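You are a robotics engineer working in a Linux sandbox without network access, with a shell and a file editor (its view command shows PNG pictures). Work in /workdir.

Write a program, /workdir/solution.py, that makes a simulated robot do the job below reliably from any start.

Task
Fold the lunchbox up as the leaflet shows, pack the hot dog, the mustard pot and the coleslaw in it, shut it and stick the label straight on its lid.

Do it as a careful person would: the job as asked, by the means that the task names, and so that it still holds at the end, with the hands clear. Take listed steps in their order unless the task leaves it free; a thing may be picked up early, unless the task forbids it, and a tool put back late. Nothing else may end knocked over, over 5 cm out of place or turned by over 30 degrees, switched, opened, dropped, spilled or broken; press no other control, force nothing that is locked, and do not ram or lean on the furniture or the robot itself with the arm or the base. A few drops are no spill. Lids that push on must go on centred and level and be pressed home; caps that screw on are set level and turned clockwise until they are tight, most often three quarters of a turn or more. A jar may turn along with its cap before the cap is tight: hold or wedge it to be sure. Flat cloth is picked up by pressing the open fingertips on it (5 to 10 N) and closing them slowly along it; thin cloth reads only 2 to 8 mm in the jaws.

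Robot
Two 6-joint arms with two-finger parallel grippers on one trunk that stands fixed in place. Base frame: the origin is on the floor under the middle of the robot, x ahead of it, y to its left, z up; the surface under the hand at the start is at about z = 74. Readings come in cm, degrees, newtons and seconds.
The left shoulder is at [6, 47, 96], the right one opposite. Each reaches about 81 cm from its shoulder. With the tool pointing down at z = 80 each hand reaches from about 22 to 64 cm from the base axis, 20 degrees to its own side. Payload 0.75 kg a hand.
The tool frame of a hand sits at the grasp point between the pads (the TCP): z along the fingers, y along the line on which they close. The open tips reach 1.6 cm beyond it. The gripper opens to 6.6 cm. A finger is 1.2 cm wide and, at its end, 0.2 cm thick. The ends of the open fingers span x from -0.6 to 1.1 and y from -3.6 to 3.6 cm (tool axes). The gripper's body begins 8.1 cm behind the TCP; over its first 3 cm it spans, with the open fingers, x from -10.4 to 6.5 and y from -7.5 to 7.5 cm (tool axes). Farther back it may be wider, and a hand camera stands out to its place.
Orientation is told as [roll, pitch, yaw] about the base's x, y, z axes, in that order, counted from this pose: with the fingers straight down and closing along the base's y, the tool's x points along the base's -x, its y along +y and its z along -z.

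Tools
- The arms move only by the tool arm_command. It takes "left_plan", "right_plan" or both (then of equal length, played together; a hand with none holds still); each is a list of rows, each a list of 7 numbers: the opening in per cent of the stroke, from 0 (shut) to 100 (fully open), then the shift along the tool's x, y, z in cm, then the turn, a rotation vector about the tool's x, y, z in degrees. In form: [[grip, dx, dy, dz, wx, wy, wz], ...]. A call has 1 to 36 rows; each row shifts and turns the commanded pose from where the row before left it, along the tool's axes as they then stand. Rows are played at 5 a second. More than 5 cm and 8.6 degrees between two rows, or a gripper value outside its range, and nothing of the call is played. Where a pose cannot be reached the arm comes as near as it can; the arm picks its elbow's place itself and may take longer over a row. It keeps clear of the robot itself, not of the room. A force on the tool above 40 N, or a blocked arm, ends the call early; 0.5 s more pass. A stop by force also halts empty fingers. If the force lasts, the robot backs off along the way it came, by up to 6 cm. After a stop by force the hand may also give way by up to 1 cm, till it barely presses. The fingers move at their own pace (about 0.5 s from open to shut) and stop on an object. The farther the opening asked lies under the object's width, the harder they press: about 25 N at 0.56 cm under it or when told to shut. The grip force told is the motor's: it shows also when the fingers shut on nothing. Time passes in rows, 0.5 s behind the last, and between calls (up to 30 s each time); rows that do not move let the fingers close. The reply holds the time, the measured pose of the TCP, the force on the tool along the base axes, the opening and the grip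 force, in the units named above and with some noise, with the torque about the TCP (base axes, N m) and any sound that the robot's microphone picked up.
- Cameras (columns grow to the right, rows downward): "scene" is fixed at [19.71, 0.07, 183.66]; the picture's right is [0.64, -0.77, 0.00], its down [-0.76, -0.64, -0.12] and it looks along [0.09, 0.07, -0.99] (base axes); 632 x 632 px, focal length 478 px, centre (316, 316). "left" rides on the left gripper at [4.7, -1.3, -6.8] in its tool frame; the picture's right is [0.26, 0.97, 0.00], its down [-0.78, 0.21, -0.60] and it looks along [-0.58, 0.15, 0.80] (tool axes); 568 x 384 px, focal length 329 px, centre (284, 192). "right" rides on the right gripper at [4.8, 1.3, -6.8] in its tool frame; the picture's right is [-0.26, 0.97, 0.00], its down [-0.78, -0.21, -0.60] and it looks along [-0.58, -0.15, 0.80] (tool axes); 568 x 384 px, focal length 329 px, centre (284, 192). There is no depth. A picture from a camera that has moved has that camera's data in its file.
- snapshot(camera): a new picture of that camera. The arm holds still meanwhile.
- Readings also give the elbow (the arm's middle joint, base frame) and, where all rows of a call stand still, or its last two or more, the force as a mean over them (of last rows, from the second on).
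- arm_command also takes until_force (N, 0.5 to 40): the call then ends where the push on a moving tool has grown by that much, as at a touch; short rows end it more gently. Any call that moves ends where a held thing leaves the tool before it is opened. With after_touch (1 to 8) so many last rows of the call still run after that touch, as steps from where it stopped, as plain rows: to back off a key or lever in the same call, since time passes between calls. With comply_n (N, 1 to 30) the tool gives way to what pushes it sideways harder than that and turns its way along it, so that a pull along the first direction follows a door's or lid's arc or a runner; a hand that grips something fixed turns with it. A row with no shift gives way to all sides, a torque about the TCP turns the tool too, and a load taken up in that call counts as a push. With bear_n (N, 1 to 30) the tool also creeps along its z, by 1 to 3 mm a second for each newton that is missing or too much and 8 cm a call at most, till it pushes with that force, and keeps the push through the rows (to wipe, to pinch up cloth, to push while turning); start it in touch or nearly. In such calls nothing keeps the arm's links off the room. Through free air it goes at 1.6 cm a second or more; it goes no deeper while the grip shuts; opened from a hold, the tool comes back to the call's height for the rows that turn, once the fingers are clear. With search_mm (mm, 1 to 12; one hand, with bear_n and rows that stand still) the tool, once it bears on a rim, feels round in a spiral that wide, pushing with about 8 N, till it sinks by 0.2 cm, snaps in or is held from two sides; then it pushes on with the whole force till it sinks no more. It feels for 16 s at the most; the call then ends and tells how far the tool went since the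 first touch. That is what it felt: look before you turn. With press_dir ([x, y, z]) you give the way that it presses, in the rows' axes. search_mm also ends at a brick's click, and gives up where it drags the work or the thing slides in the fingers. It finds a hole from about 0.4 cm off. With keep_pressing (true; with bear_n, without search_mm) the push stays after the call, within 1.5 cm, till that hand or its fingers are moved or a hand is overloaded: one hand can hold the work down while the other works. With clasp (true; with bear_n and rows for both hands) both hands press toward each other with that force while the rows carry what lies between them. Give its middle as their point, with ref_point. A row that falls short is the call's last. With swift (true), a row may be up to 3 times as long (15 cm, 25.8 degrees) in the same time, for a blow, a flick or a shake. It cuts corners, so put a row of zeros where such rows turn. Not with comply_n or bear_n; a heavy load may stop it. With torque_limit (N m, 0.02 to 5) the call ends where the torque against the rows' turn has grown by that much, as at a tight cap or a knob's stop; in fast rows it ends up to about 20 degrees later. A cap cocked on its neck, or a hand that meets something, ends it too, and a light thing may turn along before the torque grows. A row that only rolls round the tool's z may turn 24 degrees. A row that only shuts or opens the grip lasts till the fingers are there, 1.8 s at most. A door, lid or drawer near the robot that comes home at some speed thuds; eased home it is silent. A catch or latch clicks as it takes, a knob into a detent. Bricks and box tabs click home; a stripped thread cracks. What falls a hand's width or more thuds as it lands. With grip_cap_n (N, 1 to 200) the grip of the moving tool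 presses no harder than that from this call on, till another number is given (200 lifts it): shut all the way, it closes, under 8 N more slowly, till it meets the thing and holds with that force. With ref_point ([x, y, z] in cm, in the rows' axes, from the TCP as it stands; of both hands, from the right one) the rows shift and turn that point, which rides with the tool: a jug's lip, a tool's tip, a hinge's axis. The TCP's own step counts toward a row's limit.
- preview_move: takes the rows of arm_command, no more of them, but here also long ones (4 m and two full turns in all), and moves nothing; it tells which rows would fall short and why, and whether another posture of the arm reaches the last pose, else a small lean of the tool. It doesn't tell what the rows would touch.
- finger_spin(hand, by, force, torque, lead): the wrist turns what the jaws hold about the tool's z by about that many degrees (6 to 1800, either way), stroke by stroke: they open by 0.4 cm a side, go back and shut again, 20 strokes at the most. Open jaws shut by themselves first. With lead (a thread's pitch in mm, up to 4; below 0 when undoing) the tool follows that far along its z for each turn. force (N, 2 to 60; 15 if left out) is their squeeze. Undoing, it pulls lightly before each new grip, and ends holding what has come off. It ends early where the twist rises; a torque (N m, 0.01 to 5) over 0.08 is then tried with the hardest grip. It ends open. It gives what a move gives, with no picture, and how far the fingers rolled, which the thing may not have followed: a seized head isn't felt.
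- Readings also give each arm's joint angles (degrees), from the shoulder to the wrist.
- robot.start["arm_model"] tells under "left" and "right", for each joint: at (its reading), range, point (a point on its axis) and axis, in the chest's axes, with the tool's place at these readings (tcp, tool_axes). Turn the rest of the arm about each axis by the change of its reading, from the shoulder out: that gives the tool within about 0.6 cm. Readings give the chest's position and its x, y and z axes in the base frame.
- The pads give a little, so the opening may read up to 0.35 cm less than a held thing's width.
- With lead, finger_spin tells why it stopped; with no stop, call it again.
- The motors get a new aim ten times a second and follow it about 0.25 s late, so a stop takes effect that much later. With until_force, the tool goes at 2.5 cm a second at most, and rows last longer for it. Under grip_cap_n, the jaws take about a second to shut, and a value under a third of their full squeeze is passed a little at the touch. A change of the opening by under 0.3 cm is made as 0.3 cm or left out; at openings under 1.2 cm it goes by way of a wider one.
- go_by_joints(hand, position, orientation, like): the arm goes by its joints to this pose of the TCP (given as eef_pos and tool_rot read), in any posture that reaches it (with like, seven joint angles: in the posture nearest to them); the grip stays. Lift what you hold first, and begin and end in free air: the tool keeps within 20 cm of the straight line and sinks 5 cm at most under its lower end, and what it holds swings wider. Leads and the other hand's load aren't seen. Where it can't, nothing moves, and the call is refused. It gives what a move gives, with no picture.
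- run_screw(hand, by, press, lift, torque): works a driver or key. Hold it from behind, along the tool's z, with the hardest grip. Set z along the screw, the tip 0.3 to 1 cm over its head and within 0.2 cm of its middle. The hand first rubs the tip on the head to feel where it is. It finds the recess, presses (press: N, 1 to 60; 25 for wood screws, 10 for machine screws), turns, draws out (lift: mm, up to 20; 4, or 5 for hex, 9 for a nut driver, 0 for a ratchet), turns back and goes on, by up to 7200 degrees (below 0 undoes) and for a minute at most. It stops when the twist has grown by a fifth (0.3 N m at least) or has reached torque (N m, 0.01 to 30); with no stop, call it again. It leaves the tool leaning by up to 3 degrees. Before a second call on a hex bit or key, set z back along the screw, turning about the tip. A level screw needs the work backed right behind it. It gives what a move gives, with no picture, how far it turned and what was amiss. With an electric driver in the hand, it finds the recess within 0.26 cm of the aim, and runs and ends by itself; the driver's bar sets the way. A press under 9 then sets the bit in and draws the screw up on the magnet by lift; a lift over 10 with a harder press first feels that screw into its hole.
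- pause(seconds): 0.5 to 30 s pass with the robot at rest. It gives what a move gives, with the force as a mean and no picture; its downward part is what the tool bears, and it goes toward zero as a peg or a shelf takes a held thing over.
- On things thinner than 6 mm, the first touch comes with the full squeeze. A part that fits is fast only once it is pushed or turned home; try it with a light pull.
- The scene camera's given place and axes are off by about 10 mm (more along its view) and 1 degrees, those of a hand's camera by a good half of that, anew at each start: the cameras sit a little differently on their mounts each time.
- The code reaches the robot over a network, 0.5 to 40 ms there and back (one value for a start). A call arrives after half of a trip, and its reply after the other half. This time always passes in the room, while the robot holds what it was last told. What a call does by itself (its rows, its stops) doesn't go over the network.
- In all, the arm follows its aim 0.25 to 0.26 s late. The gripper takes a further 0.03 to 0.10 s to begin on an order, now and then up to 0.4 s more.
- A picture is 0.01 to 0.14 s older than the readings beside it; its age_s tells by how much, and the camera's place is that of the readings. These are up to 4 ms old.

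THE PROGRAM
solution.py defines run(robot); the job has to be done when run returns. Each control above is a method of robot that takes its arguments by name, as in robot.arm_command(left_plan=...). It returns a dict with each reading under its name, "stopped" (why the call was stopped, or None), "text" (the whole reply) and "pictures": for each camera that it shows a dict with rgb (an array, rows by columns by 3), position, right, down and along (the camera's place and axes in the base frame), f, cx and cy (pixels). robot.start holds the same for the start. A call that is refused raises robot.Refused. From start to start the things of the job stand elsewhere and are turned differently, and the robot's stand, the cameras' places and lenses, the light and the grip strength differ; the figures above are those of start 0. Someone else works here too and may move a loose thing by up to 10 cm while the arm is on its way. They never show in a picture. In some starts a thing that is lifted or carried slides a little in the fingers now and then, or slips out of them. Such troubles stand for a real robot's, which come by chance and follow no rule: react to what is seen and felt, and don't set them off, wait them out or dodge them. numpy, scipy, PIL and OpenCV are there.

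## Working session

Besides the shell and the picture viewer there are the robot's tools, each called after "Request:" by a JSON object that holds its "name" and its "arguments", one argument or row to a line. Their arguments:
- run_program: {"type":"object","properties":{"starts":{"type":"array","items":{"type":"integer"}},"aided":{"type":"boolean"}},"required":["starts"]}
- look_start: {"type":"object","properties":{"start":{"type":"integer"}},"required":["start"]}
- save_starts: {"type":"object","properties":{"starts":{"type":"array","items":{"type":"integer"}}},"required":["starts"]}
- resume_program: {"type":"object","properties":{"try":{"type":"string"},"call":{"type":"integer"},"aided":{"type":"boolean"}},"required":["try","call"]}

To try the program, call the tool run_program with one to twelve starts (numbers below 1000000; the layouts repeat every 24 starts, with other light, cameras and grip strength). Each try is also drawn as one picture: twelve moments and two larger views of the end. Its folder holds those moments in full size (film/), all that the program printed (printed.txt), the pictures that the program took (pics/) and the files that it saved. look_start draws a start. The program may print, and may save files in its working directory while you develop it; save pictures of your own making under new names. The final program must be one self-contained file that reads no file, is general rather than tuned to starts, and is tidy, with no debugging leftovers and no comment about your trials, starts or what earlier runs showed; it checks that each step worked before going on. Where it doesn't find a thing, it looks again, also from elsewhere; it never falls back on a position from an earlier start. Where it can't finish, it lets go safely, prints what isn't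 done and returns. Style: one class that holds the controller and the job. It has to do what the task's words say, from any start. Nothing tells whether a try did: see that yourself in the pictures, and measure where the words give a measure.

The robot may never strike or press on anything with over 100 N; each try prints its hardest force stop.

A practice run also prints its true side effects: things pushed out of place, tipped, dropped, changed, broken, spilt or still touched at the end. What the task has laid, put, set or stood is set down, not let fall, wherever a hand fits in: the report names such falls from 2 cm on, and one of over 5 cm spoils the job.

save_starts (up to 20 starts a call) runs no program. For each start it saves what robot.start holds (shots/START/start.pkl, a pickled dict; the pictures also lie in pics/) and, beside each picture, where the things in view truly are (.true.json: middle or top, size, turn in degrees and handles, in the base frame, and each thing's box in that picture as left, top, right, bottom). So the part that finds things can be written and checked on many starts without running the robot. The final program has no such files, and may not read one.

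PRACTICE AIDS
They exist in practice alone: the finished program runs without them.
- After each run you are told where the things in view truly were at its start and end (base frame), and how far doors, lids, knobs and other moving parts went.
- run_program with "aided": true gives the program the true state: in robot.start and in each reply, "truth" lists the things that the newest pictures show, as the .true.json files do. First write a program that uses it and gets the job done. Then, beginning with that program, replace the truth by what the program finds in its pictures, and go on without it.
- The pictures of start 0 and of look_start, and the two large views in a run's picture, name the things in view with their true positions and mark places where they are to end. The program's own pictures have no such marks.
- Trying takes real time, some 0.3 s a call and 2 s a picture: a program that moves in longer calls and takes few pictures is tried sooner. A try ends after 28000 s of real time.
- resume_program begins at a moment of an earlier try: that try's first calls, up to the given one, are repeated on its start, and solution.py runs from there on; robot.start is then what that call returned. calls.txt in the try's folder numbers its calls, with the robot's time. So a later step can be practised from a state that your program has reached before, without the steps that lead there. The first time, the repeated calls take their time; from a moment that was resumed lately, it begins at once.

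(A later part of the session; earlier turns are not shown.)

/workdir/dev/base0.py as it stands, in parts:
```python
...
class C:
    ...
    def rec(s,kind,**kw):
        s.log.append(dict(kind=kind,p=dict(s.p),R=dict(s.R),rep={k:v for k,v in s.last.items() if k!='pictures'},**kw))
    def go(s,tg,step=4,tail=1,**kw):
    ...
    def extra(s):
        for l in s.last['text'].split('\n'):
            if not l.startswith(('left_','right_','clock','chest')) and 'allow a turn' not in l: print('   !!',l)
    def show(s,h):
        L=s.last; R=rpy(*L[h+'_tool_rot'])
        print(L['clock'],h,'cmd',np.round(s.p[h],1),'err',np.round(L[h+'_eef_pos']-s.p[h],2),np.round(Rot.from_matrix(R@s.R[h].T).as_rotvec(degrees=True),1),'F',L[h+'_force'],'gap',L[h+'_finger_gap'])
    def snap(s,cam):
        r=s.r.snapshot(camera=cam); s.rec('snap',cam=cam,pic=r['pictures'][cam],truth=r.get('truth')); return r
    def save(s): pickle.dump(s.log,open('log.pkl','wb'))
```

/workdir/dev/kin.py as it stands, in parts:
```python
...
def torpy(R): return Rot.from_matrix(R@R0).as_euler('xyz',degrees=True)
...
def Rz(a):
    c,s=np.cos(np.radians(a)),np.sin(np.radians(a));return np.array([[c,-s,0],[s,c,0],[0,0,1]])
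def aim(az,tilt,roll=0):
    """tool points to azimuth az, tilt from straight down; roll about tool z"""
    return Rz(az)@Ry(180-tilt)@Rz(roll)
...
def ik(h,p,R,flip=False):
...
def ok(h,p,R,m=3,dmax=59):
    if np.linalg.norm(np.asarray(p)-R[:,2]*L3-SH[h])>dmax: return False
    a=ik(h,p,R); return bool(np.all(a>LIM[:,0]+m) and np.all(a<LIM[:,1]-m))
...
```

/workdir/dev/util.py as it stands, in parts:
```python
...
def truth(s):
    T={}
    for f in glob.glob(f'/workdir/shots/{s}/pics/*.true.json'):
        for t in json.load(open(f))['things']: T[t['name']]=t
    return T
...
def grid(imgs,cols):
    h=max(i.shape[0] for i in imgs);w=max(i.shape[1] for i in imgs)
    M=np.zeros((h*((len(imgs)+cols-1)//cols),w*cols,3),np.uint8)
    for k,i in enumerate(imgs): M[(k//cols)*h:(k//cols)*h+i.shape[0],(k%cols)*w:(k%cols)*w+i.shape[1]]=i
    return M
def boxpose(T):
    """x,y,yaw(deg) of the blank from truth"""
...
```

View /workdir/v/a.png

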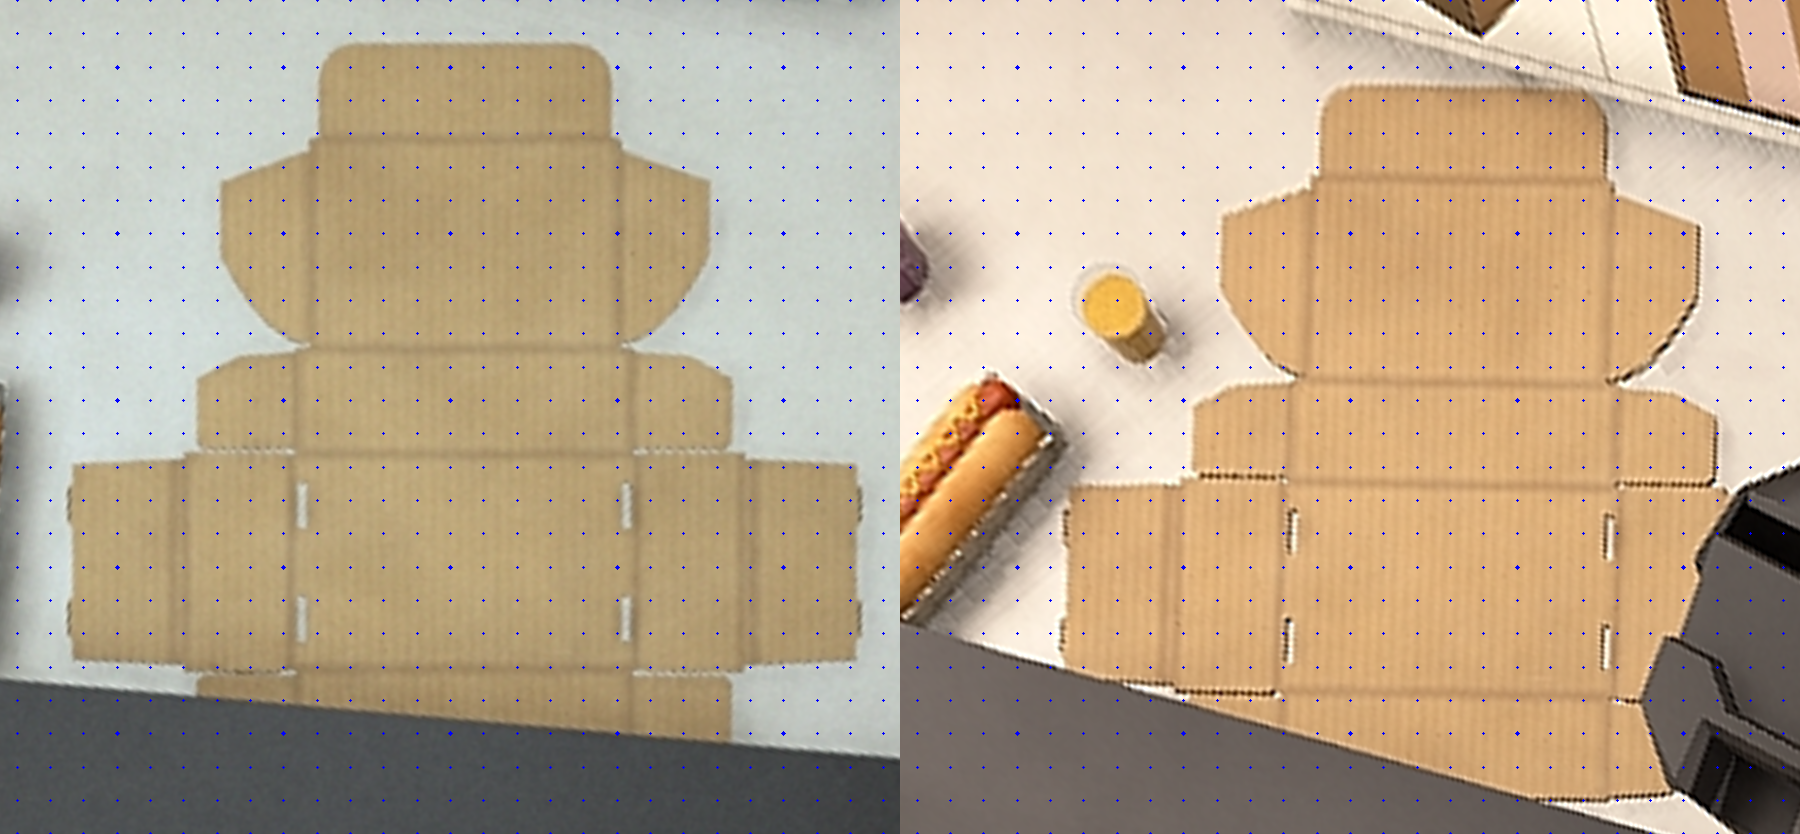

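View /workdir/v/b.png

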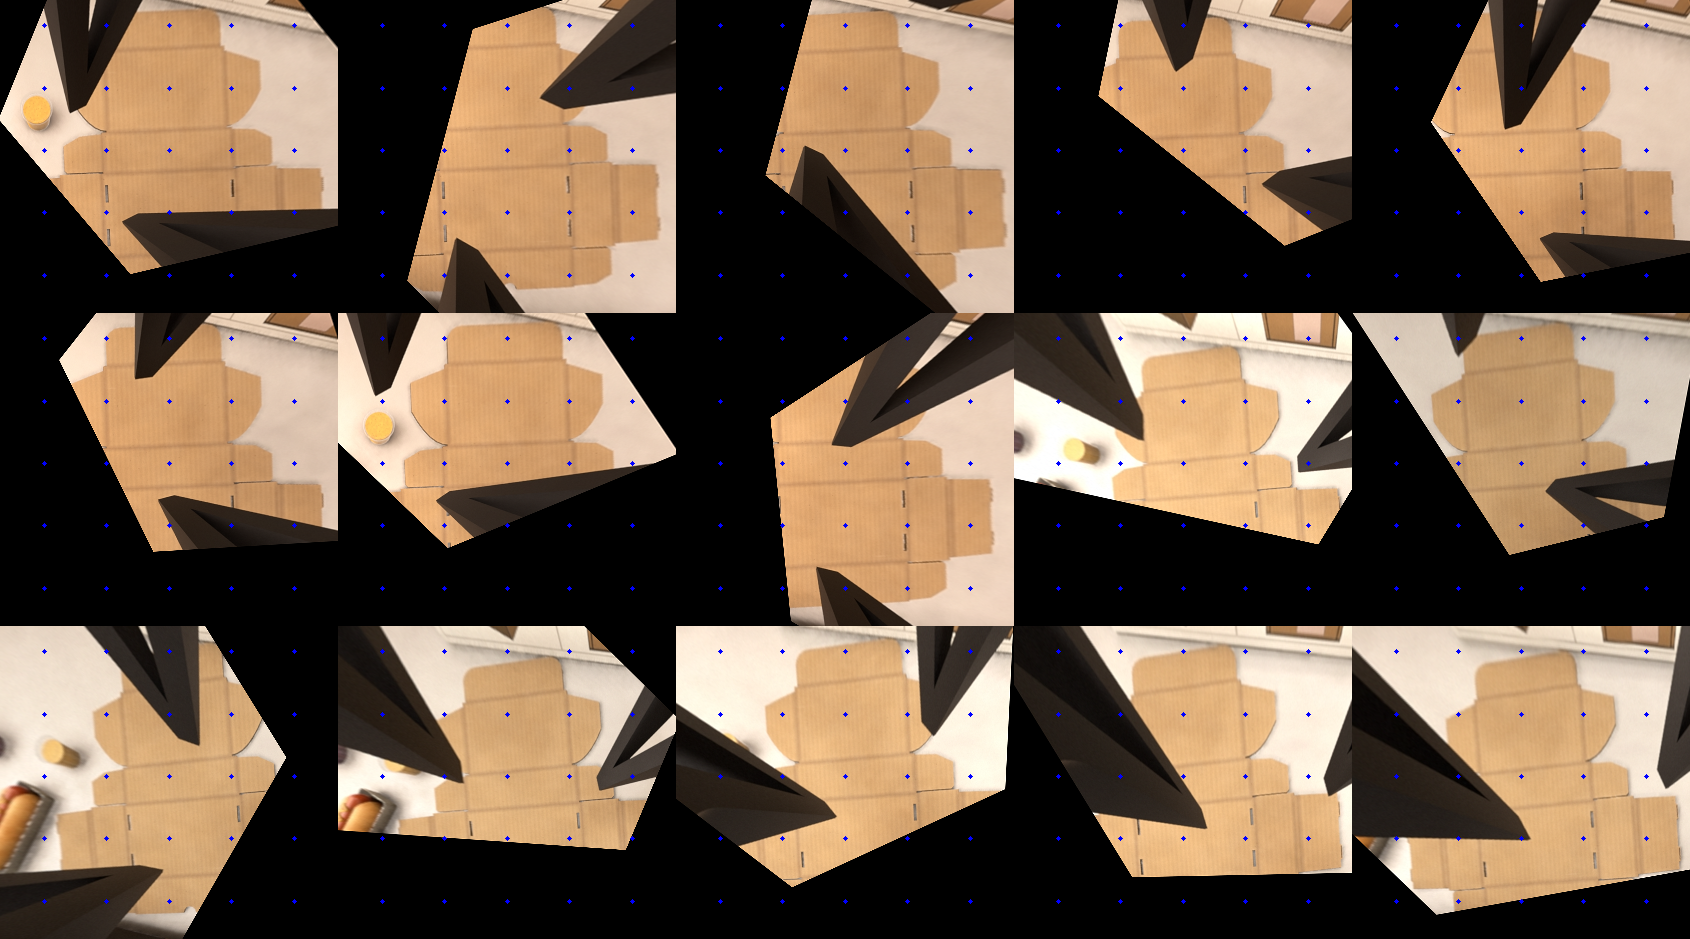

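```bash
cd /workdir/dev && cat > flat.py <<'EOF'
from util import *
from kin import *
from scipy.optimize import least_squares
from scipy.ndimage import map_coordinates, gaussian_filter
HALF=[(30.9,0),(30.9,6.5),(30.6,7.6),(29.8,8.4),(28.7,8.7),(25.3,8.7),None,(24.5,9.3),(22.7,14.55),(18.6,14.55),(16.3,13.3),(14.0,11.3),(13.0,9.4),None,
 (12.5,10.4),(12.3,13.4),(11.0,15.9),(6.9,15.9),None,(6.15,17.3),(5.85,23.4),(4.6,23.4),None,(2.2,23.4),(-2.2,23.4),None,(-4.6,23.4),(-5.85,23.4),(-6.15,17.3),None,
 (-6.9,15.9),(-11,15.9),(-12.3,13.4),(-12.5,10.2),None,(-12.7,9.9),(-12.7,1.3)]
def samples(step=.5):
    P=[];N=[];I=[]
    for i,(a,b) in enumerate(zip(HALF,HALF[1:])):
        if a is None or b is None: continue
        a=np.array(a);b=np.array(b);L=np.linalg.norm(b-a);t=(b-a)/L;n=np.array([t[1],-t[0]]);k=max(1,int(L/step))
        for u in (np.arange(k)+.5)/k:
            for sg in(1,-1): P.append((a+(b-a)*u)*[1,sg]);N.append(n*[1,sg]);I.append((i,u))
    return np.array(P),np.array(N),np.array(I)
OP,ON,OI=samples()
def camR(p): return np.stack([p['right'],p['down'],p['along']],1)
def project(p,t,R,X):
    d=(X-t)@R; return d[...,:2]/d[...,2:]*p['f']+[p['cx'],p['cy']]
def world(pose,t):
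    A=Rz(pose[2])[:2,:2];P=OP@A.T+pose[:2];N=ON@A.T
    z=np.where(((t[:2]-P)*N).sum(1)>0,74.0,74.3)
    return np.c_[P,z],np.c_[N,z*0]
def chans(p):
    if 'ch' not in p:
        f=gaussian_filter(p['rgb'].astype(float),(.7,.7,0));s=f.sum(2)+10
        p['ch']=((f[...,0]-f[...,2])/s,s/3)
    return p['ch']
def search(p,t,R,pose,rng):
    X,N=world(pose,t);u=project(p,t,R,X);T=project(p,t,R,X+.1*np.c_[-N[:,1],N[:,0],N[:,2]])-u;n=np.c_[T[:,1],-T[:,0]];n/=np.linalg.norm(n,axis=1)[:,None]
    n*=np.sign((n*(project(p,t,R,X+.1*N)-u)).sum(1))[:,None]
    c,b=chans(p);ss=np.arange(-rng-5,rng+5.1,.5);q=u[:,None]+n[:,None]*ss[:,None]-.5
    Cc=map_coordinates(c,[q[...,1],q[...,0]],order=1,cval=0);B=map_coordinates(b,[q[...,1],q[...,0]],order=1,cval=0)
    g=(Cc[:,:-8]-Cc[:,8:])[:,6:-6];g2=(Cc[:,:-4]-Cc[:,4:])[:,8:-8]
    from scipy.ndimage import minimum_filter1d
    okk=(minimum_filter1d(B,21,axis=1)[:,10:-10]>55)&(B[:,20:]>B[:,:-20]*.85)&(B[:,:-20]>90)
    sc=(g+g2)*okk;k=np.clip(sc.argmax(1),1,sc.shape[1]-2);i=np.arange(len(k))
    good=(g[i,k]>.045)&okk[i,k-1]&okk[i,k+1]&((X-t)@R[:,2]>3)
    a0,a1,a2=sc[i,k-1],sc[i,k],sc[i,k+1];d=ss[10:-10][k]+.5*np.clip(.5*(a0-a2)/np.minimum(a0-2*a1+a2,-1e-6),-1,1)
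    return np.where(good)[0],(u+n*d[:,None])[good],n[good]
def fitcam(p,pose):
    t0=p['position'];R0_=Rot.from_matrix(camR(p)).as_matrix();x=np.zeros(6)
    for rng,fs in((50,8),(30,4),(14,2),(6,1),(4,.5)):
        t=t0+x[:3];R=Rot.from_rotvec(x[3:],degrees=True).as_matrix()@R0_
        i,m,n=search(p,t,R,pose,rng);X=world(pose,t)[0][i]
        f=lambda x:np.r_[((project(p,t0+x[:3],Rot.from_rotvec(x[3:],degrees=True).as_matrix()@R0_,X)-m)*n).sum(1),x[:3]*fs*.5,x[3:]*fs*.1]
        r=least_squares(f,x,loss='cauchy',f_scale=fs);x=r.x
    return t0+x[:3],Rot.from_rotvec(x[3:],degrees=True).as_matrix()@R0_,i,m,n,r.fun[:-6],x
if __name__=='__main__':
    out=[];acc={}
    for s in (5,7,16):
        log=pickle.load(open(f'../runs/005_start{s}/log.pkl','rb'));pose=boxpose(truth(s))
        for l0,l in zip(log,log[1:]):
            if l['kind']!='snap':continue
            p=l['pic'];t,R,i,m,n,res,x=fitcam(p,pose);h=l['cam']
            if s==7 or h=='scene':print(s,h,len(i),'%.2f'%np.median(abs(res)),x)
            if h=='scene': continue
            out.append(dict(s=s,h=h,t=t,R=R,rep=l0['rep'],pic=p,i=i,m=m,n=n,X=world(pose,t)[0][i],res=res))
            X,N=world(pose,t);X=X[i];N=N[i];ray=np.c_[(m-[p['cx'],p['cy']])/p['f'],np.ones(len(m))]@R.T;Y=t+ray*((X[:,2]-t[2])/ray[:,2])[:,None]
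            for k,e,z in zip(i,((Y-X)*N).sum(1),X[:,2]): acc.setdefault(int(OI[k,0]),[]).append((OI[k,1],e,z))
    pickle.dump(out,open('cal.pkl','wb'))
    for k in sorted(acc):
        a=np.array(acc[k]);print(HALF[k],HALF[k+1],len(a),[round(float(np.median(a[(a[:,0]>=lo)&(a[:,0]<lo+.34),1])),2) for lo in(0,.33,.66) if ((a[:,0]>=lo)&(a[:,0]<lo+.34)).any()],[round(float(np.median(a[a[:,2]==z,1])),2) for z in(74,74.3) if (a[:,2]==z).any()])
EOF
time python3 flat.py
```

```text
5 scene 238 0.14 [ 0.91 -0.   -0.09  0.3   0.48  0.09]
7 scene 96 1.36 [ -6.13 -30.33 -33.61   6.39 -13.17  11.54]
7 left 132 0.18 [ 1.05 -0.42 -0.8  -0.06  0.3  -2.47]
7 left 132 0.24 [ 1.06 -0.29 -0.78  0.24  0.69 -2.23]
7 left 121 0.14 [ 0.58 -0.8  -0.7  -0.16  0.7  -2.76]
7 left 115 0.12 [-0.78 -0.28 -0.64 -0.36  0.25 -2.18]
7 left 138 0.19 [ 1.06 -0.84 -0.77  0.28  0.54 -2.91]
7 left 82 0.19 [ 0.96  0.05 -1.11 -0.96  0.26 -2.8 ]
7 left 88 0.26 [ 1.05  0.3  -0.95 -0.64 -0.07 -2.83]
7 left 139 0.24 [ 1.21 -0.61 -0.58  0.43 -0.06 -2.41]
7 left 86 0.20 [ 1.21  0.39 -0.77 -0.59  0.59 -3.12]
7 left 107 0.11 [ 0.7  -0.29 -0.99 -0.28  1.65 -2.43]
7 left 110 0.17 [ 1.01 -0.02 -1.08 -0.69  0.65 -2.69]
7 left 133 0.27 [ 0.93 -0.79 -0.76 -0.71 -0.14 -2.5 ]
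7 left 152 0.22 [ 1.07 -0.2  -0.84  0.01  0.47 -2.33]
7 left 144 0.18 [ 1.15 -0.51 -0.62  0.21  0.13 -2.44]
7 left 106 0.11 [ 0.56 -0.54 -0.76 -0.85  0.31 -2.65]
7 left 97 0.16 [ 0.78 -0.6  -0.58 -0.21  0.25 -2.76]
7 right 153 0.16 [ 0.23  0.59  1.    2.63  1.73 -4.07]
7 right 115 0.15 [-0.24  0.7   0.39  2.84  2.08 -3.77]
7 right 129 0.28 [ 1.07  0.11  0.92  2.7   2.93 -3.57]
7 right 130 0.11 [ 0.46  0.26  1.01  2.79  2.87 -3.44]
7 right 138 0.24 [-0.63  0.14  0.48  2.95  2.64 -3.72]
7 right 205 0.15 [-0.58 -0.17  0.05  3.33  1.94 -2.78]
7 right 139 0.19 [ 0.18  0.5   1.08  2.45  1.84 -3.95]
7 right 151 0.26 [-0.55 -0.17  0.22  2.69  2.51 -2.5 ]
7 right 129 0.18 [-0.35  0.25  0.18  3.2   2.   -2.86]
7 right 126 0.16 [-0.55  0.32  0.11  3.17  2.26 -3.7 ]
7 right 134 0.19 [-0.26  0.79  0.71  2.59  2.04 -3.78]
7 right 205 0.19 [-0.65 -0.38 -0.19  3.49  2.76 -3.64]
7 right 182 0.20 [-0.47  0.63  0.7   2.86  1.87 -3.66]
7 right 137 0.12 [-0.71 -0.05  0.02  3.31  1.84 -3.69]
7 right 144 0.14 [ 0.19 -0.94 -0.43  3.91  3.25 -3.02]
7 right 165 0.16 [-0.65 -0.07  0.14  3.41  2.31 -3.21]
16 scene 159 0.13 [ 1.22  0.14  0.37 -0.3  -1.37  0.62]
(30.9, 0) (30.9, 6.5) 1171 [-0.01, -0.0, -0.01] [-0.01]
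(30.9, 6.5) (30.6, 7.6) 178 [0.02, 0.04] [0.03]
(30.6, 7.6) (29.8, 8.4) 171 [0.03, 0.03] [0.03]
(29.8, 8.4) (28.7, 8.7) 176 [0.03, 0.01] [0.02, 0.02]
(28.7, 8.7) (25.3, 8.7) 590 [-0.01, -0.01, -0.02] [-0.02, -0.01]
(24.5, 9.3) (22.7, 14.55) 1127 [0.01, 0.01, -0.02] [-0.0]
(22.7, 14.55) (18.6, 14.55) 823 [-0.02, -0.01, -0.01] [-0.02, -0.01]
(18.6, 14.55) (16.3, 13.3) 548 [0.08, 0.08, 0.06] [0.06, 0.08]
(16.3, 13.3) (14.0, 11.3) 755 [0.07, 0.12, 0.08] [0.07, 0.11]
(14.0, 11.3) (13.0, 9.4) 486 [0.05, 0.07, -0.06] [0.04, 0.07]
(12.5, 10.4) (12.3, 13.4) 784 [0.02, 0.02, 0.02] [0.02, 0.02]
(12.3, 13.4) (11.0, 15.9) 605 [0.01, 0.0, -0.01] [-0.01, 0.0]
(11.0, 15.9) (6.9, 15.9) 930 [0.01, 0.01, 0.0] [0.01, 0.0]
(6.15, 17.3) (5.85, 23.4) 1022 [-0.0, 0.0, -0.0] [-0.01, 0.0]
(5.85, 23.4) (4.6, 23.4) 122 [-0.02, -0.01] [0.0, -0.01]
(2.2, 23.4) (-2.2, 23.4) 450 [-0.01, -0.01, 0.0] [0.0, -0.01]
(-4.6, 23.4) (-5.85, 23.4) 75 [0.01, -0.01] [-0.0, -0.0]
(-5.85, 23.4) (-6.15, 17.3) 507 [-0.01, -0.01, -0.04] [-0.01, -0.02]
(-6.9, 15.9) (-11, 15.9) 305 [0.02, 0.02, 0.02] [-0.0, 0.03]
(-11, 15.9) (-12.3, 13.4) 140 [-0.03, -0.02, 0.0] [-0.01, -0.02]
(-12.3, 13.4) (-12.5, 10.2) 143 [0.0, 0.0, -0.01] [-0.0]
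(-12.7, 9.9) (-12.7, 1.3) 541 [0.0, 0.0, -0.0] [0.0]
real	0m4.718s
user	0m3.870s
sys	0m1.016s
```

```bash
cd /workdir/dev && sed -i 's/(18.6,14.55),(16.3,13.3),(14.0,11.3),(13.0,9.4),None/(18.6,14.55),(17.4,14.0),(16.27,13.35),(15.07,12.39),(13.96,11.34),(13.4,10.35),None/' flat.py && python3 flat.py >/dev/null && cat > t4.py <<'EOF'
from flat import *
D=pickle.load(open('cal.pkl','rb'))
def grav(h,a):
    p,R,e,w=fk(h,a,True);J=jac(h,a);ax=J[3:].T;pt=[SH[h],SH[h],e,w,w,w]
    ms=[(1,0.8,SH[h]*.3+e*.7),(2,.75,e*.4+w*.6),(5,.9,w+R[:,2]*7-R[:,0]*1.2)]
    return np.array([sum(m*.0981*np.cross(c-pt[j],[0,0,-1])@ax[j] for k,m,c in ms if k>=j) for j in range(6)])
for s in (5,7,16):
  for h in SH:
    d=[x for x in D if x['s']==s and x['h']==h and np.median(abs(x['res']))<.4 and len(x['i'])>60]
    for x in d:
        r=x['rep'];p=np.array(r[h+'_eef_pos']);R=rpy(*r[h+'_tool_rot']);x['a']=ik(h,p,R);x['g']=grav(h,x['a'])
        x['mt']=R.T@(x['pic']['position']-p);x['mR']=R.T@Rot.from_matrix(camR(x['pic'])).as_matrix();k=abs(x['res'])<1
        x['X'],x['m'],x['n']=x['X'][k],x['m'][k],x['n'][k]
    print(s,h,len(d),'mount',np.mean([x['mt'] for x in d],0),np.std([x['mt'] for x in d],0),'f',d[0]['pic']['f'])
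    def model(v,x):
        p,R=fk(h,x['a']+v[:6]+v[12:18]*x['g']);B=Rot.from_rotvec(v[21:24],degrees=True).as_matrix();p=SH[h]+B@(p-SH[h])+v[18:21];R=B@R
        return p+R@(x['mt']+v[6:9]),R@Rot.from_rotvec(v[9:12],degrees=True).as_matrix()@x['mR'],p,R
    for name,sig in(('off',[3]*6+[.5]*3+[.6]*3+[1e-3]*13),('base',[3]*6+[.5]*3+[.6]*3+[1e-3]*6+[3]*3+[1e-3]*4),('grav',[3]*6+[.5]*3+[.6]*3+[1]*6+[3]*3+[1e-3]*4),('all',[3]*6+[.5]*3+[.6]*3+[1]*6+[3]*3+[1]*3+[.02])):
        def f(v):
            o=[]
            for x in d:
                t,R,_,_=model(v,x);pp=dict(x['pic']);pp['f']*=1+v[24];o.append(((project(pp,t,R,x['X'])-x['m'])*x['n']).sum(1)*.3)
            return np.r_[np.concatenate(o),v/sig]
        r=least_squares(f,np.zeros(25));v=r.x
        E=[];E0=[]
        for x in d:
            t,R,p,Rt=model(v,x);E.append(x['t']+x['R']@R.T@(p-t)-p);E0.append(p-fk(h,x['a'])[0])
        print('  ',name,'rms px %.2f'%(np.std(r.fun[:-25])/.3),'tcp res',np.std(E,0),'q',v[:6],'m',v[6:12],*(['g',v[13:18],'b',v[18:]] if name!='off' else []))
    print('     mean tcp offset',np.mean(E0,0),np.std(E0,0))
EOF
time python3 t4.py
```

```text
5 left 14 mount [ 4.74 -1.24 -6.82] [0.02 0.02 0.02] f 329.2
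   off rms px 1.03 tcp res [0.09 0.23 0.05] q [-0.03  0.91 -0.79  1.4   1.37  0.15] m [-0.32 -0.34 -0.34  0.53 -0.01  0.06]
   base rms px 0.77 tcp res [0.08 0.16 0.06] q [-0.51  0.62  0.29  1.24  0.86 -0.18] m [-0.28 -0.51 -0.04  0.33 -0.06  0.06] g [ 0. -0. -0. -0. -0.] b [ 0.75  0.03  0.63  0.   -0.   -0.   -0.  ]
   grav rms px 0.65 tcp res [0.09 0.15 0.06] q [-0.51 -0.9   2.    1.25  1.07 -0.19] m [-0.26 -0.46 -0.31  0.36  0.    0.06] g [ 0.09 -0.31  0.06 -0.59 -0.17] b [ 0.86 -0.17 -0.04  0.   -0.   -0.   -0.  ]
   all rms px 0.41 tcp res [0.09 0.16 0.05] q [-0.38  0.21  0.23  1.    1.16 -0.02] m [-0.28 -0.43 -0.16  0.43 -0.21  0.07] g [ 0.01  0.02 -0.24 -0.12  0.1 ] b [ 0.62 -0.16  0.07  0.42 -0.51 -0.04 -0.01]
     mean tcp offset [ 0.17  0.27 -0.32] [0.11 0.11 0.08]
5 right 16 mount [ 4.78  1.25 -6.8 ] [0.02 0.03 0.02] f 329.2
   off rms px 0.45 tcp res [0.07 0.12 0.09] q [-0.53 -0.15  0.09  1.92 -0.35  1.63] m [ 0.3   0.02 -0.53 -0.03 -0.1   0.08]
   base rms px 0.40 tcp res [0.06 0.12 0.08] q [-0.71  0.11 -0.12  1.85 -0.37  1.48] m [ 0.31 -0.03 -0.5  -0.06 -0.13  0.08] g [ 0. -0.  0.  0. -0.] b [-0.24  0.06  0.14 -0.   -0.   -0.    0.  ]
   grav rms px 0.39 tcp res [0.06 0.12 0.08] q [-0.69 -0.05  0.1   1.86 -0.38  1.49] m [ 0.31 -0.03 -0.48 -0.06 -0.12  0.08] g [ 0.01 -0.04  0.11  0.06 -0.03] b [-0.22  0.07  0.14 -0.   -0.   -0.    0.  ]
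   all rms px 0.39 tcp res [0.06 0.12 0.08] q [-0.61  0.04  0.09  1.88 -0.38  1.5 ] m [ 0.33 -0.04 -0.49 -0.09 -0.14  0.09] g [ 0.01 -0.04  0.12  0.04 -0.1 ] b [-0.22  0.08  0.16 -0.02 -0.07 -0.07  0.  ]
     mean tcp offset [-0.08  0.19  0.17] [0.15 0.09 0.1 ]
7 left 16 mount [ 4.74 -1.28 -6.83] [0.03 0.02 0.02] f 329.2
   off rms px 0.56 tcp res [0.1  0.17 0.07] q [-0.02  0.4  -0.73  0.13  0.97  2.27] m [-0.84  0.38  0.89  0.33 -0.55  0.08]
   base rms px 0.52 tcp res [0.09 0.17 0.07] q [ 0.05  0.4  -0.73  0.13  1.11  2.38] m [-0.73  0.38  0.85  0.3  -0.71  0.07] g [-0. -0.  0. -0. -0.] b [ 0.05 -0.15 -0.07 -0.    0.    0.   -0.  ]
   grav rms px 0.51 tcp res [0.09 0.17 0.07] q [ 0.06  0.72 -0.94  0.13  1.24  2.4 ] m [-0.69  0.37  0.79  0.27 -0.78  0.07] g [-0.02  0.   -0.   -0.37 -0.05] b [ 0.04 -0.14 -0.11 -0.    0.    0.   -0.  ]
   all rms px 0.37 tcp res [0.1  0.15 0.06] q [-0.08 -0.55 -0.49  0.21  1.21  2.24] m [-0.83  0.23  0.88  0.03 -0.63  0.09] g [ 0.02  0.01 -0.05 -0.34  0.02] b [ 0.37 -0.04 -0.25  0.05  0.65 -0.01 -0.  ]
     mean tcp offset [ 0.23  0.04 -0.1 ] [0.04 0.05 0.05]
7 right 16 mount [ 4.76  1.29 -6.8 ] [0.03 0.02 0.01] f 329.2
   off rms px 0.69 tcp res [0.06 0.1  0.11] q [-0.84 -0.5   0.16  3.18 -0.31  1.89] m [ 0.09  0.46  0.07 -0.13 -0.68  0.02]
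   base rms px 0.58 tcp res [0.06 0.11 0.1 ] q [-0.93 -0.18  0.03  3.17 -0.54  1.78] m [ 0.02  0.4   0.24 -0.16 -0.59  0.02] g [ 0. -0.  0. -0. -0.] b [-0.22 -0.09  0.38  0.    0.   -0.   -0.  ]
   grav rms px 0.54 tcp res [0.05 0.11 0.1 ] q [-0.9  -0.79  0.39  3.23 -0.33  1.81] m [ 0.06  0.42  0.17 -0.14 -0.69  0.02] g [ 0.03 -0.02  0.42 -0.37 -0.37] b [-0.04  0.03  0.11  0.    0.   -0.   -0.  ]
   all rms px 0.41 tcp res [0.05 0.1  0.1 ] q [-0.98 -1.58  0.33  3.09 -0.16  1.62] m [ 0.03  0.47  0.16  0.04 -0.69  0.  ] g [ 0.04 -0.02 -0.18 -0.38 -0.22] b [-0.06  0.12 -0.03 -0.29  0.78 -0.11 -0.  ]
     mean tcp offset [0.05 0.13 0.47] [0.22 0.12 0.22]
16 left 16 mount [ 4.74 -1.25 -6.82] [0.02 0.02 0.02] f 329.2
   off rms px 0.64 tcp res [0.12 0.14 0.08] q [-0.52  0.06 -0.13  0.92 -0.76 -0.1 ] m [ 0.4  -0.48  0.31  0.42 -0.    0.05]
   base rms px 0.48 tcp res [0.12 0.13 0.08] q [-0.31  0.3  -0.46  1.06 -0.83  0.08] m [ 0.39 -0.38  0.31  0.57 -0.    0.03] g [ 0.  0. -0.  0. -0.] b [-0.38 -0.02  0.02 -0.    0.   -0.   -0.  ]
   grav rms px 0.47 tcp res [0.12 0.13 0.08] q [-0.3   0.31 -0.72  1.07 -0.89  0.08] m [ 0.38 -0.37  0.31  0.58  0.02  0.04] g [-0.    0.07 -0.11  0.14 -0.04] b [-0.4   0.    0.01 -0.    0.   -0.   -0.  ]
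   all rms px 0.43 tcp res [0.12 0.17 0.08] q [-0.3   0.67 -0.89  1.13 -0.89  0.05] m [ 0.2  -0.33  0.41  0.6   0.15  0.04] g [-0.02  0.07 -0.12  0.04  0.05] b [-0.44  0.11 -0.03 -0.17 -0.01 -0.03 -0.01]
     mean tcp offset [ 0.02 -0.25 -0.03] [0.05 0.05 0.04]
16 right 16 mount [ 4.77  1.27 -6.8 ] [0.02 0.02 0.01] f 329.2
   off rms px 0.51 tcp res [0.1  0.08 0.11] q [ 0.99  0.14  0.01 -1.91 -1.21  2.24] m [-0.21 -0.06 -0.49  0.6   0.6   0.08]
   base rms px 0.43 tcp res [0.09 0.07 0.1 ] q [ 0.63  0.21 -0.15 -1.97 -1.16  1.93] m [-0.15 -0.13 -0.52  0.55  0.56  0.09] g [ 0.  0.  0. -0.  0.] b [-0.41  0.2  -0.04 -0.   -0.    0.    0.  ]
   grav rms px 0.42 tcp res [0.09 0.08 0.1 ] q [ 0.62 -0.2   0.17 -1.94 -1.16  1.92] m [-0.16 -0.13 -0.47  0.57  0.56  0.09] g [ 0.02 -0.03  0.26  0.11  0.17] b [-0.35  0.26 -0.07 -0.   -0.    0.    0.  ]
   all rms px 0.37 tcp res [0.07 0.09 0.09] q [ 0.51 -0.71  0.17 -1.88 -1.13  1.88] m [-0.06 -0.12 -0.51  0.58  0.39  0.09] g [ 0.02  0.01  0.05 -0.06 -0.03] b [-0.41  0.42 -0.08 -0.53  0.08  0.06  0.  ]
     mean tcp offset [-0.17  0.58 -0.09] [0.11 0.11 0.11]
real	0m4.432s
user	0m8.347s
sys	0m0.192s
```

```bash
cd /workdir && cat > solution.py <<'EOF'
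import sys; sys.path.insert(0,'/workdir/dev')
from base0 import *
def run(robot):
    sys.stdout=open('out.txt','w')
    c=C(robot)
    def joints(h,p,R):
        c.last=robot.go_by_joints(hand=h,position=list(map(float,p)),orientation=list(map(float,torpy(R)))); c.p[h]=np.array(p,float);c.R[h]=R;c.show(h);c.extra();c.rec('go',hands=[h])
    joints('left',[34,30,100],aim(-60,20));joints('right',[34,-30,100],aim(60,20))
    rng=np.random.default_rng(1)
    k=0
    while k<90:
        tg={}
        for h,sg in (('left',1),('right',-1)):
          while True:
            if k%6==0:
                p=np.array([rng.uniform(28,50),sg*rng.uniform(6,30),rng.uniform(88,96)]);R=aim(-sg*rng.uniform(40,100),rng.uniform(10,55),rng.uniform(-60,60))
            else:
                sc=rng.choice([.3,1,2]);p=c.p[h]+rng.normal(size=3)*sc;R=c.R[h]@Rot.from_rotvec(rng.normal(size=3)*sc*2,degrees=True).as_matrix()
            S=Rot.from_matrix(c.R[h].T@R).as_rotvec()
            if p[2]>86 and sg*p[1]>5 and all(ok(h,c.p[h]+(p-c.p[h])*t,c.R[h]@Rot.from_rotvec(S*t).as_matrix(),5) for t in np.linspace(0,1,12)) and ik(h,p,R)[4]>20 and sg*(p+R@[-10.4,0,-10])[1]>5: break
          tg[h]=(p,R,100)
        c.go(tg,tail=0);k+=1
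    c.go({'left':([38,25,98],aim(-70,40),100),'right':([38,-25,98],aim(70,40),0)})
    c.go({'left':([36,14,97],aim(-90,20),100),'right':([40,2,90],aim(50,70),0)});c.snap('left');c.snap('right')
    for g,ro in((0,-45),(0,-90),(100,-90),(100,0),(100,45),(100,90),(0,90),(0,45)):
        c.go({'right':([40,2,90],aim(50,70,ro),g)},tail=3);c.snap('left')
    c.snap('scene')
    c.save(); sys.stdout.close(); sys.stdout=sys.__stdout__
EOF
```

```text
(no output)
```

Request:
{"name": "run_program", "arguments": {
  "starts": [5]
}}

```text
start 5: the program ran to its end; ended at 119 s after 113 calls; force stops 0; side effects: none; picture: runs/006_start5/film.png
truly, at the start (base frame, cm): lunchbox middle [28.4, 3.4, 74.1], turned -85.0 degrees; hot dog middle [28.0, 33.9, 75.8], turned -180.0 degrees; lunchbox inside top [28.8, 3.4, 74.3], turned -85.0 degrees; mustard pot middle [44.0, 47.1, 75.3], turned 131.0 degrees; coleslaw middle [42.8, 35.3, 75.7], turned 57.0 degrees; label middle [31.0, -33.8, 81.5], turned -111.0 degrees; lunchbox right outer wall middle [29.6, -10.1, 74.1], turned to 0.0 degrees (shut 90.0, open 0.0); lunchbox front wall middle [18.9, 2.6, 74.1], turned to 0.0 degrees (shut 90.0, open 0.0); lunchbox back wall middle [37.9, 4.2, 74.1], turned to -0.0 degrees (shut 90.0, open 0.0); lunchbox right wall top middle [29.9, -13.5, 74.1], turned to 0.0 degrees (shut 90.0, open 0.0); lunchbox right front ear middle [20.1, -10.2, 74.1], turned to -0.0 degrees (shut 90.0, open 0.0); lunchbox right back ear middle [38.9, -8.6, 74.1], turned to 0.0 degrees (shut 90.0, open 0.0); lunchbox left inner wall middle [26.6, 23.7, 74.1], turned to 0.0 degrees (shut 90.0, open 0.0); lunchbox right inner wall middle [30.2, -16.9, 74.1], turned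 to 0.0 degrees (shut 90.0, open 0.0); lunchbox left back ear middle [36.7, 17.0, 74.1], turned to 0.0 degrees (shut 90.0, open 0.0); lunchbox left wall top middle [26.9, 20.3, 74.1], turned to 0.0 degrees (shut 90.0, open 0.0)
truly, at the end (base frame, cm): lunchbox middle [28.4, 3.4, 74.1], turned -85.0 degrees; hot dog middle [28.0, 33.9, 75.8], turned -180.0 degrees; lunchbox inside top [28.8, 3.4, 74.3], turned -85.0 degrees; mustard pot middle [44.0, 47.1, 75.3], turned 131.0 degrees; label middle [31.0, -33.8, 81.5], turned -111.0 degrees; lunchbox right back ear middle [38.9, -8.6, 74.1], turned to 0.0 degrees (shut 90.0, open 0.0); lunchbox back wall middle [37.9, 4.2, 74.1], turned to -0.0 degrees (shut 90.0, open 0.0); lunchbox right lid wing middle [48.4, -6.5, 74.1], turned to 0.0 degrees (shut 90.0, open 0.0); lunchbox lid middle [47.3, 5.0, 74.1], turned to -0.0 degrees (shut 90.0, open 0.0); lunchbox right outer wall middle [29.6, -10.1, 74.1], turned to 0.0 degrees (shut 90.0, open 0.0); lunchbox right wall top middle [29.9, -13.5, 74.1], turned to 0.0 degrees (shut 90.0, open 0.0); lunchbox left back ear middle [36.7, 17.0, 74.1], turned to 0.0 degrees (shut 90.0, open 0.0); lunchbox right inner wall middle [30.2, -16.9, 74.1], turned to 0.0 degrees (shut 90.0, open 0.0); lunchbox left outer wall middle [27.2, 16.8, 74.1], turned to 0.0 degrees (shut 90.0, open 0.0); lunchbox left wall top middle [26.9, 20.3, 74.1], turned to 0.0 degrees (shut 90.0, open 0.0); lunchbox left lid wing middle [46.4, 16.6, 74.1], turned to 0.0 degrees (shut 90.0, open 0.0)
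truly, parts that move: lunchbox right outer wall turns from 90 (shut) to 0 (open) degrees: 0 at the start, 0 to 0 on the way, 0 at the end; lunchbox front wall turns from 90 (shut) to 0 (open) degrees: 0 at the start, 0 to 0 on the way, 0 at the end; lunchbox back wall turns from 90 (shut) to 0 (open) degrees: -0 at the start, -0 to -0 on the way, -0 at the end; lunchbox right wall top turns from 90 (shut) to 0 (open) degrees: 0 at the start, 0 to 0 on the way, 0 at the end; lunchbox right front ear turns from 90 (shut) to 0 (open) degrees: -0 at the start, -0 to -0 on the way, -0 at the end; lunchbox right back ear turns from 90 (shut) to 0 (open) degrees: 0 at the start, 0 to 0 on the way, 0 at the end; lunchbox left inner wall turns from 90 (shut) to 0 (open) degrees: 0 at the start, 0 to 0 on the way, 0 at the end; lunchbox right inner wall turns from 90 (shut) to 0 (open) degrees: 0 at the start, 0 to 0 on the way, 0 at the end
```

```bash
cd /workdir; d=$(ls -d runs/* | tail -1); head -4 $d/out.txt; grep -n '!!' $d/out.txt | head; tail -4 $d/out.txt; cd dev; python3 -c "
from util import *
log=pickle.load(open('../$d/log.pkl','rb'))
P=[l['pic']['rgb'][::-1,::-1] for l in log if l['kind']=='snap' and l['cam']=='left']
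save('a',grid(P,3))"
```

```text
1.5 left cmd [ 34.  30. 100.] err [ 0.11  0.09 -0.78] [0.9 1.5 0.5] F [9.5, -3.4, 3.3] gap 6.6
4.1 right cmd [ 34. -30. 100.] err [ 0.01  0.06 -0.81] [-0.9  1.8  0.1] F [9.8, 6.0, 1.9] gap 6.6
5.4 left cmd [39.3 28.8 89.2] err [-0.53  0.22 -0.39] [0.6 0.7 0.1] F [-10.3, 2.5, -0.6] gap 6.6
5.4 right cmd [ 35.3 -24.9  90.4] err [-0.1  -0.3  -0.01] [-0.1  0.3 -0.3] F [-1.2, -0.2, 4.1] gap 6.6
187:   !! right hand out of reach, approached as far as the arm can: row 7 (row 7: joint 4, 6 at its end (1 is at the shoulder); short by 1.2 cm and 2.0 degrees)
189:   !! right hand out of reach, approached as far as the arm can: row 1 (row 1: joint 4, 6 at its end (1 is at the shoulder); short by 0.0 cm and 7.0 degrees)
191:   !! right hand out of reach, approached as far as the arm can: row 1 (row 1: joint 6 at its end (1 is at the shoulder); short by 0.1 cm and 5.0 degrees)
112.6 right cmd [40.  2. 90.] err [-0.29 -4.85  0.67] [ 46.1  67.6 -31.3] F [-3.1, -5.8, 2.8] gap 6.56
115.0 right cmd [40.  2. 90.] err [-0.28 -4.82  0.68] [ 46.   67.5 -31.1] F [-3.6, -4.9, 2.6] gap 6.56
116.8 right cmd [40.  2. 90.] err [-0.32 -4.79  0.66] [ 46.1  67.7 -31. ] F [-1.8, -1.0, 3.1] gap 0.0
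119.2 right cmd [40.  2. 90.] err [-0.25 -4.85  0.57] [ 46.4  68.1 -31.6] F [-2.0, -0.7, 2.9] gap 0.0
```

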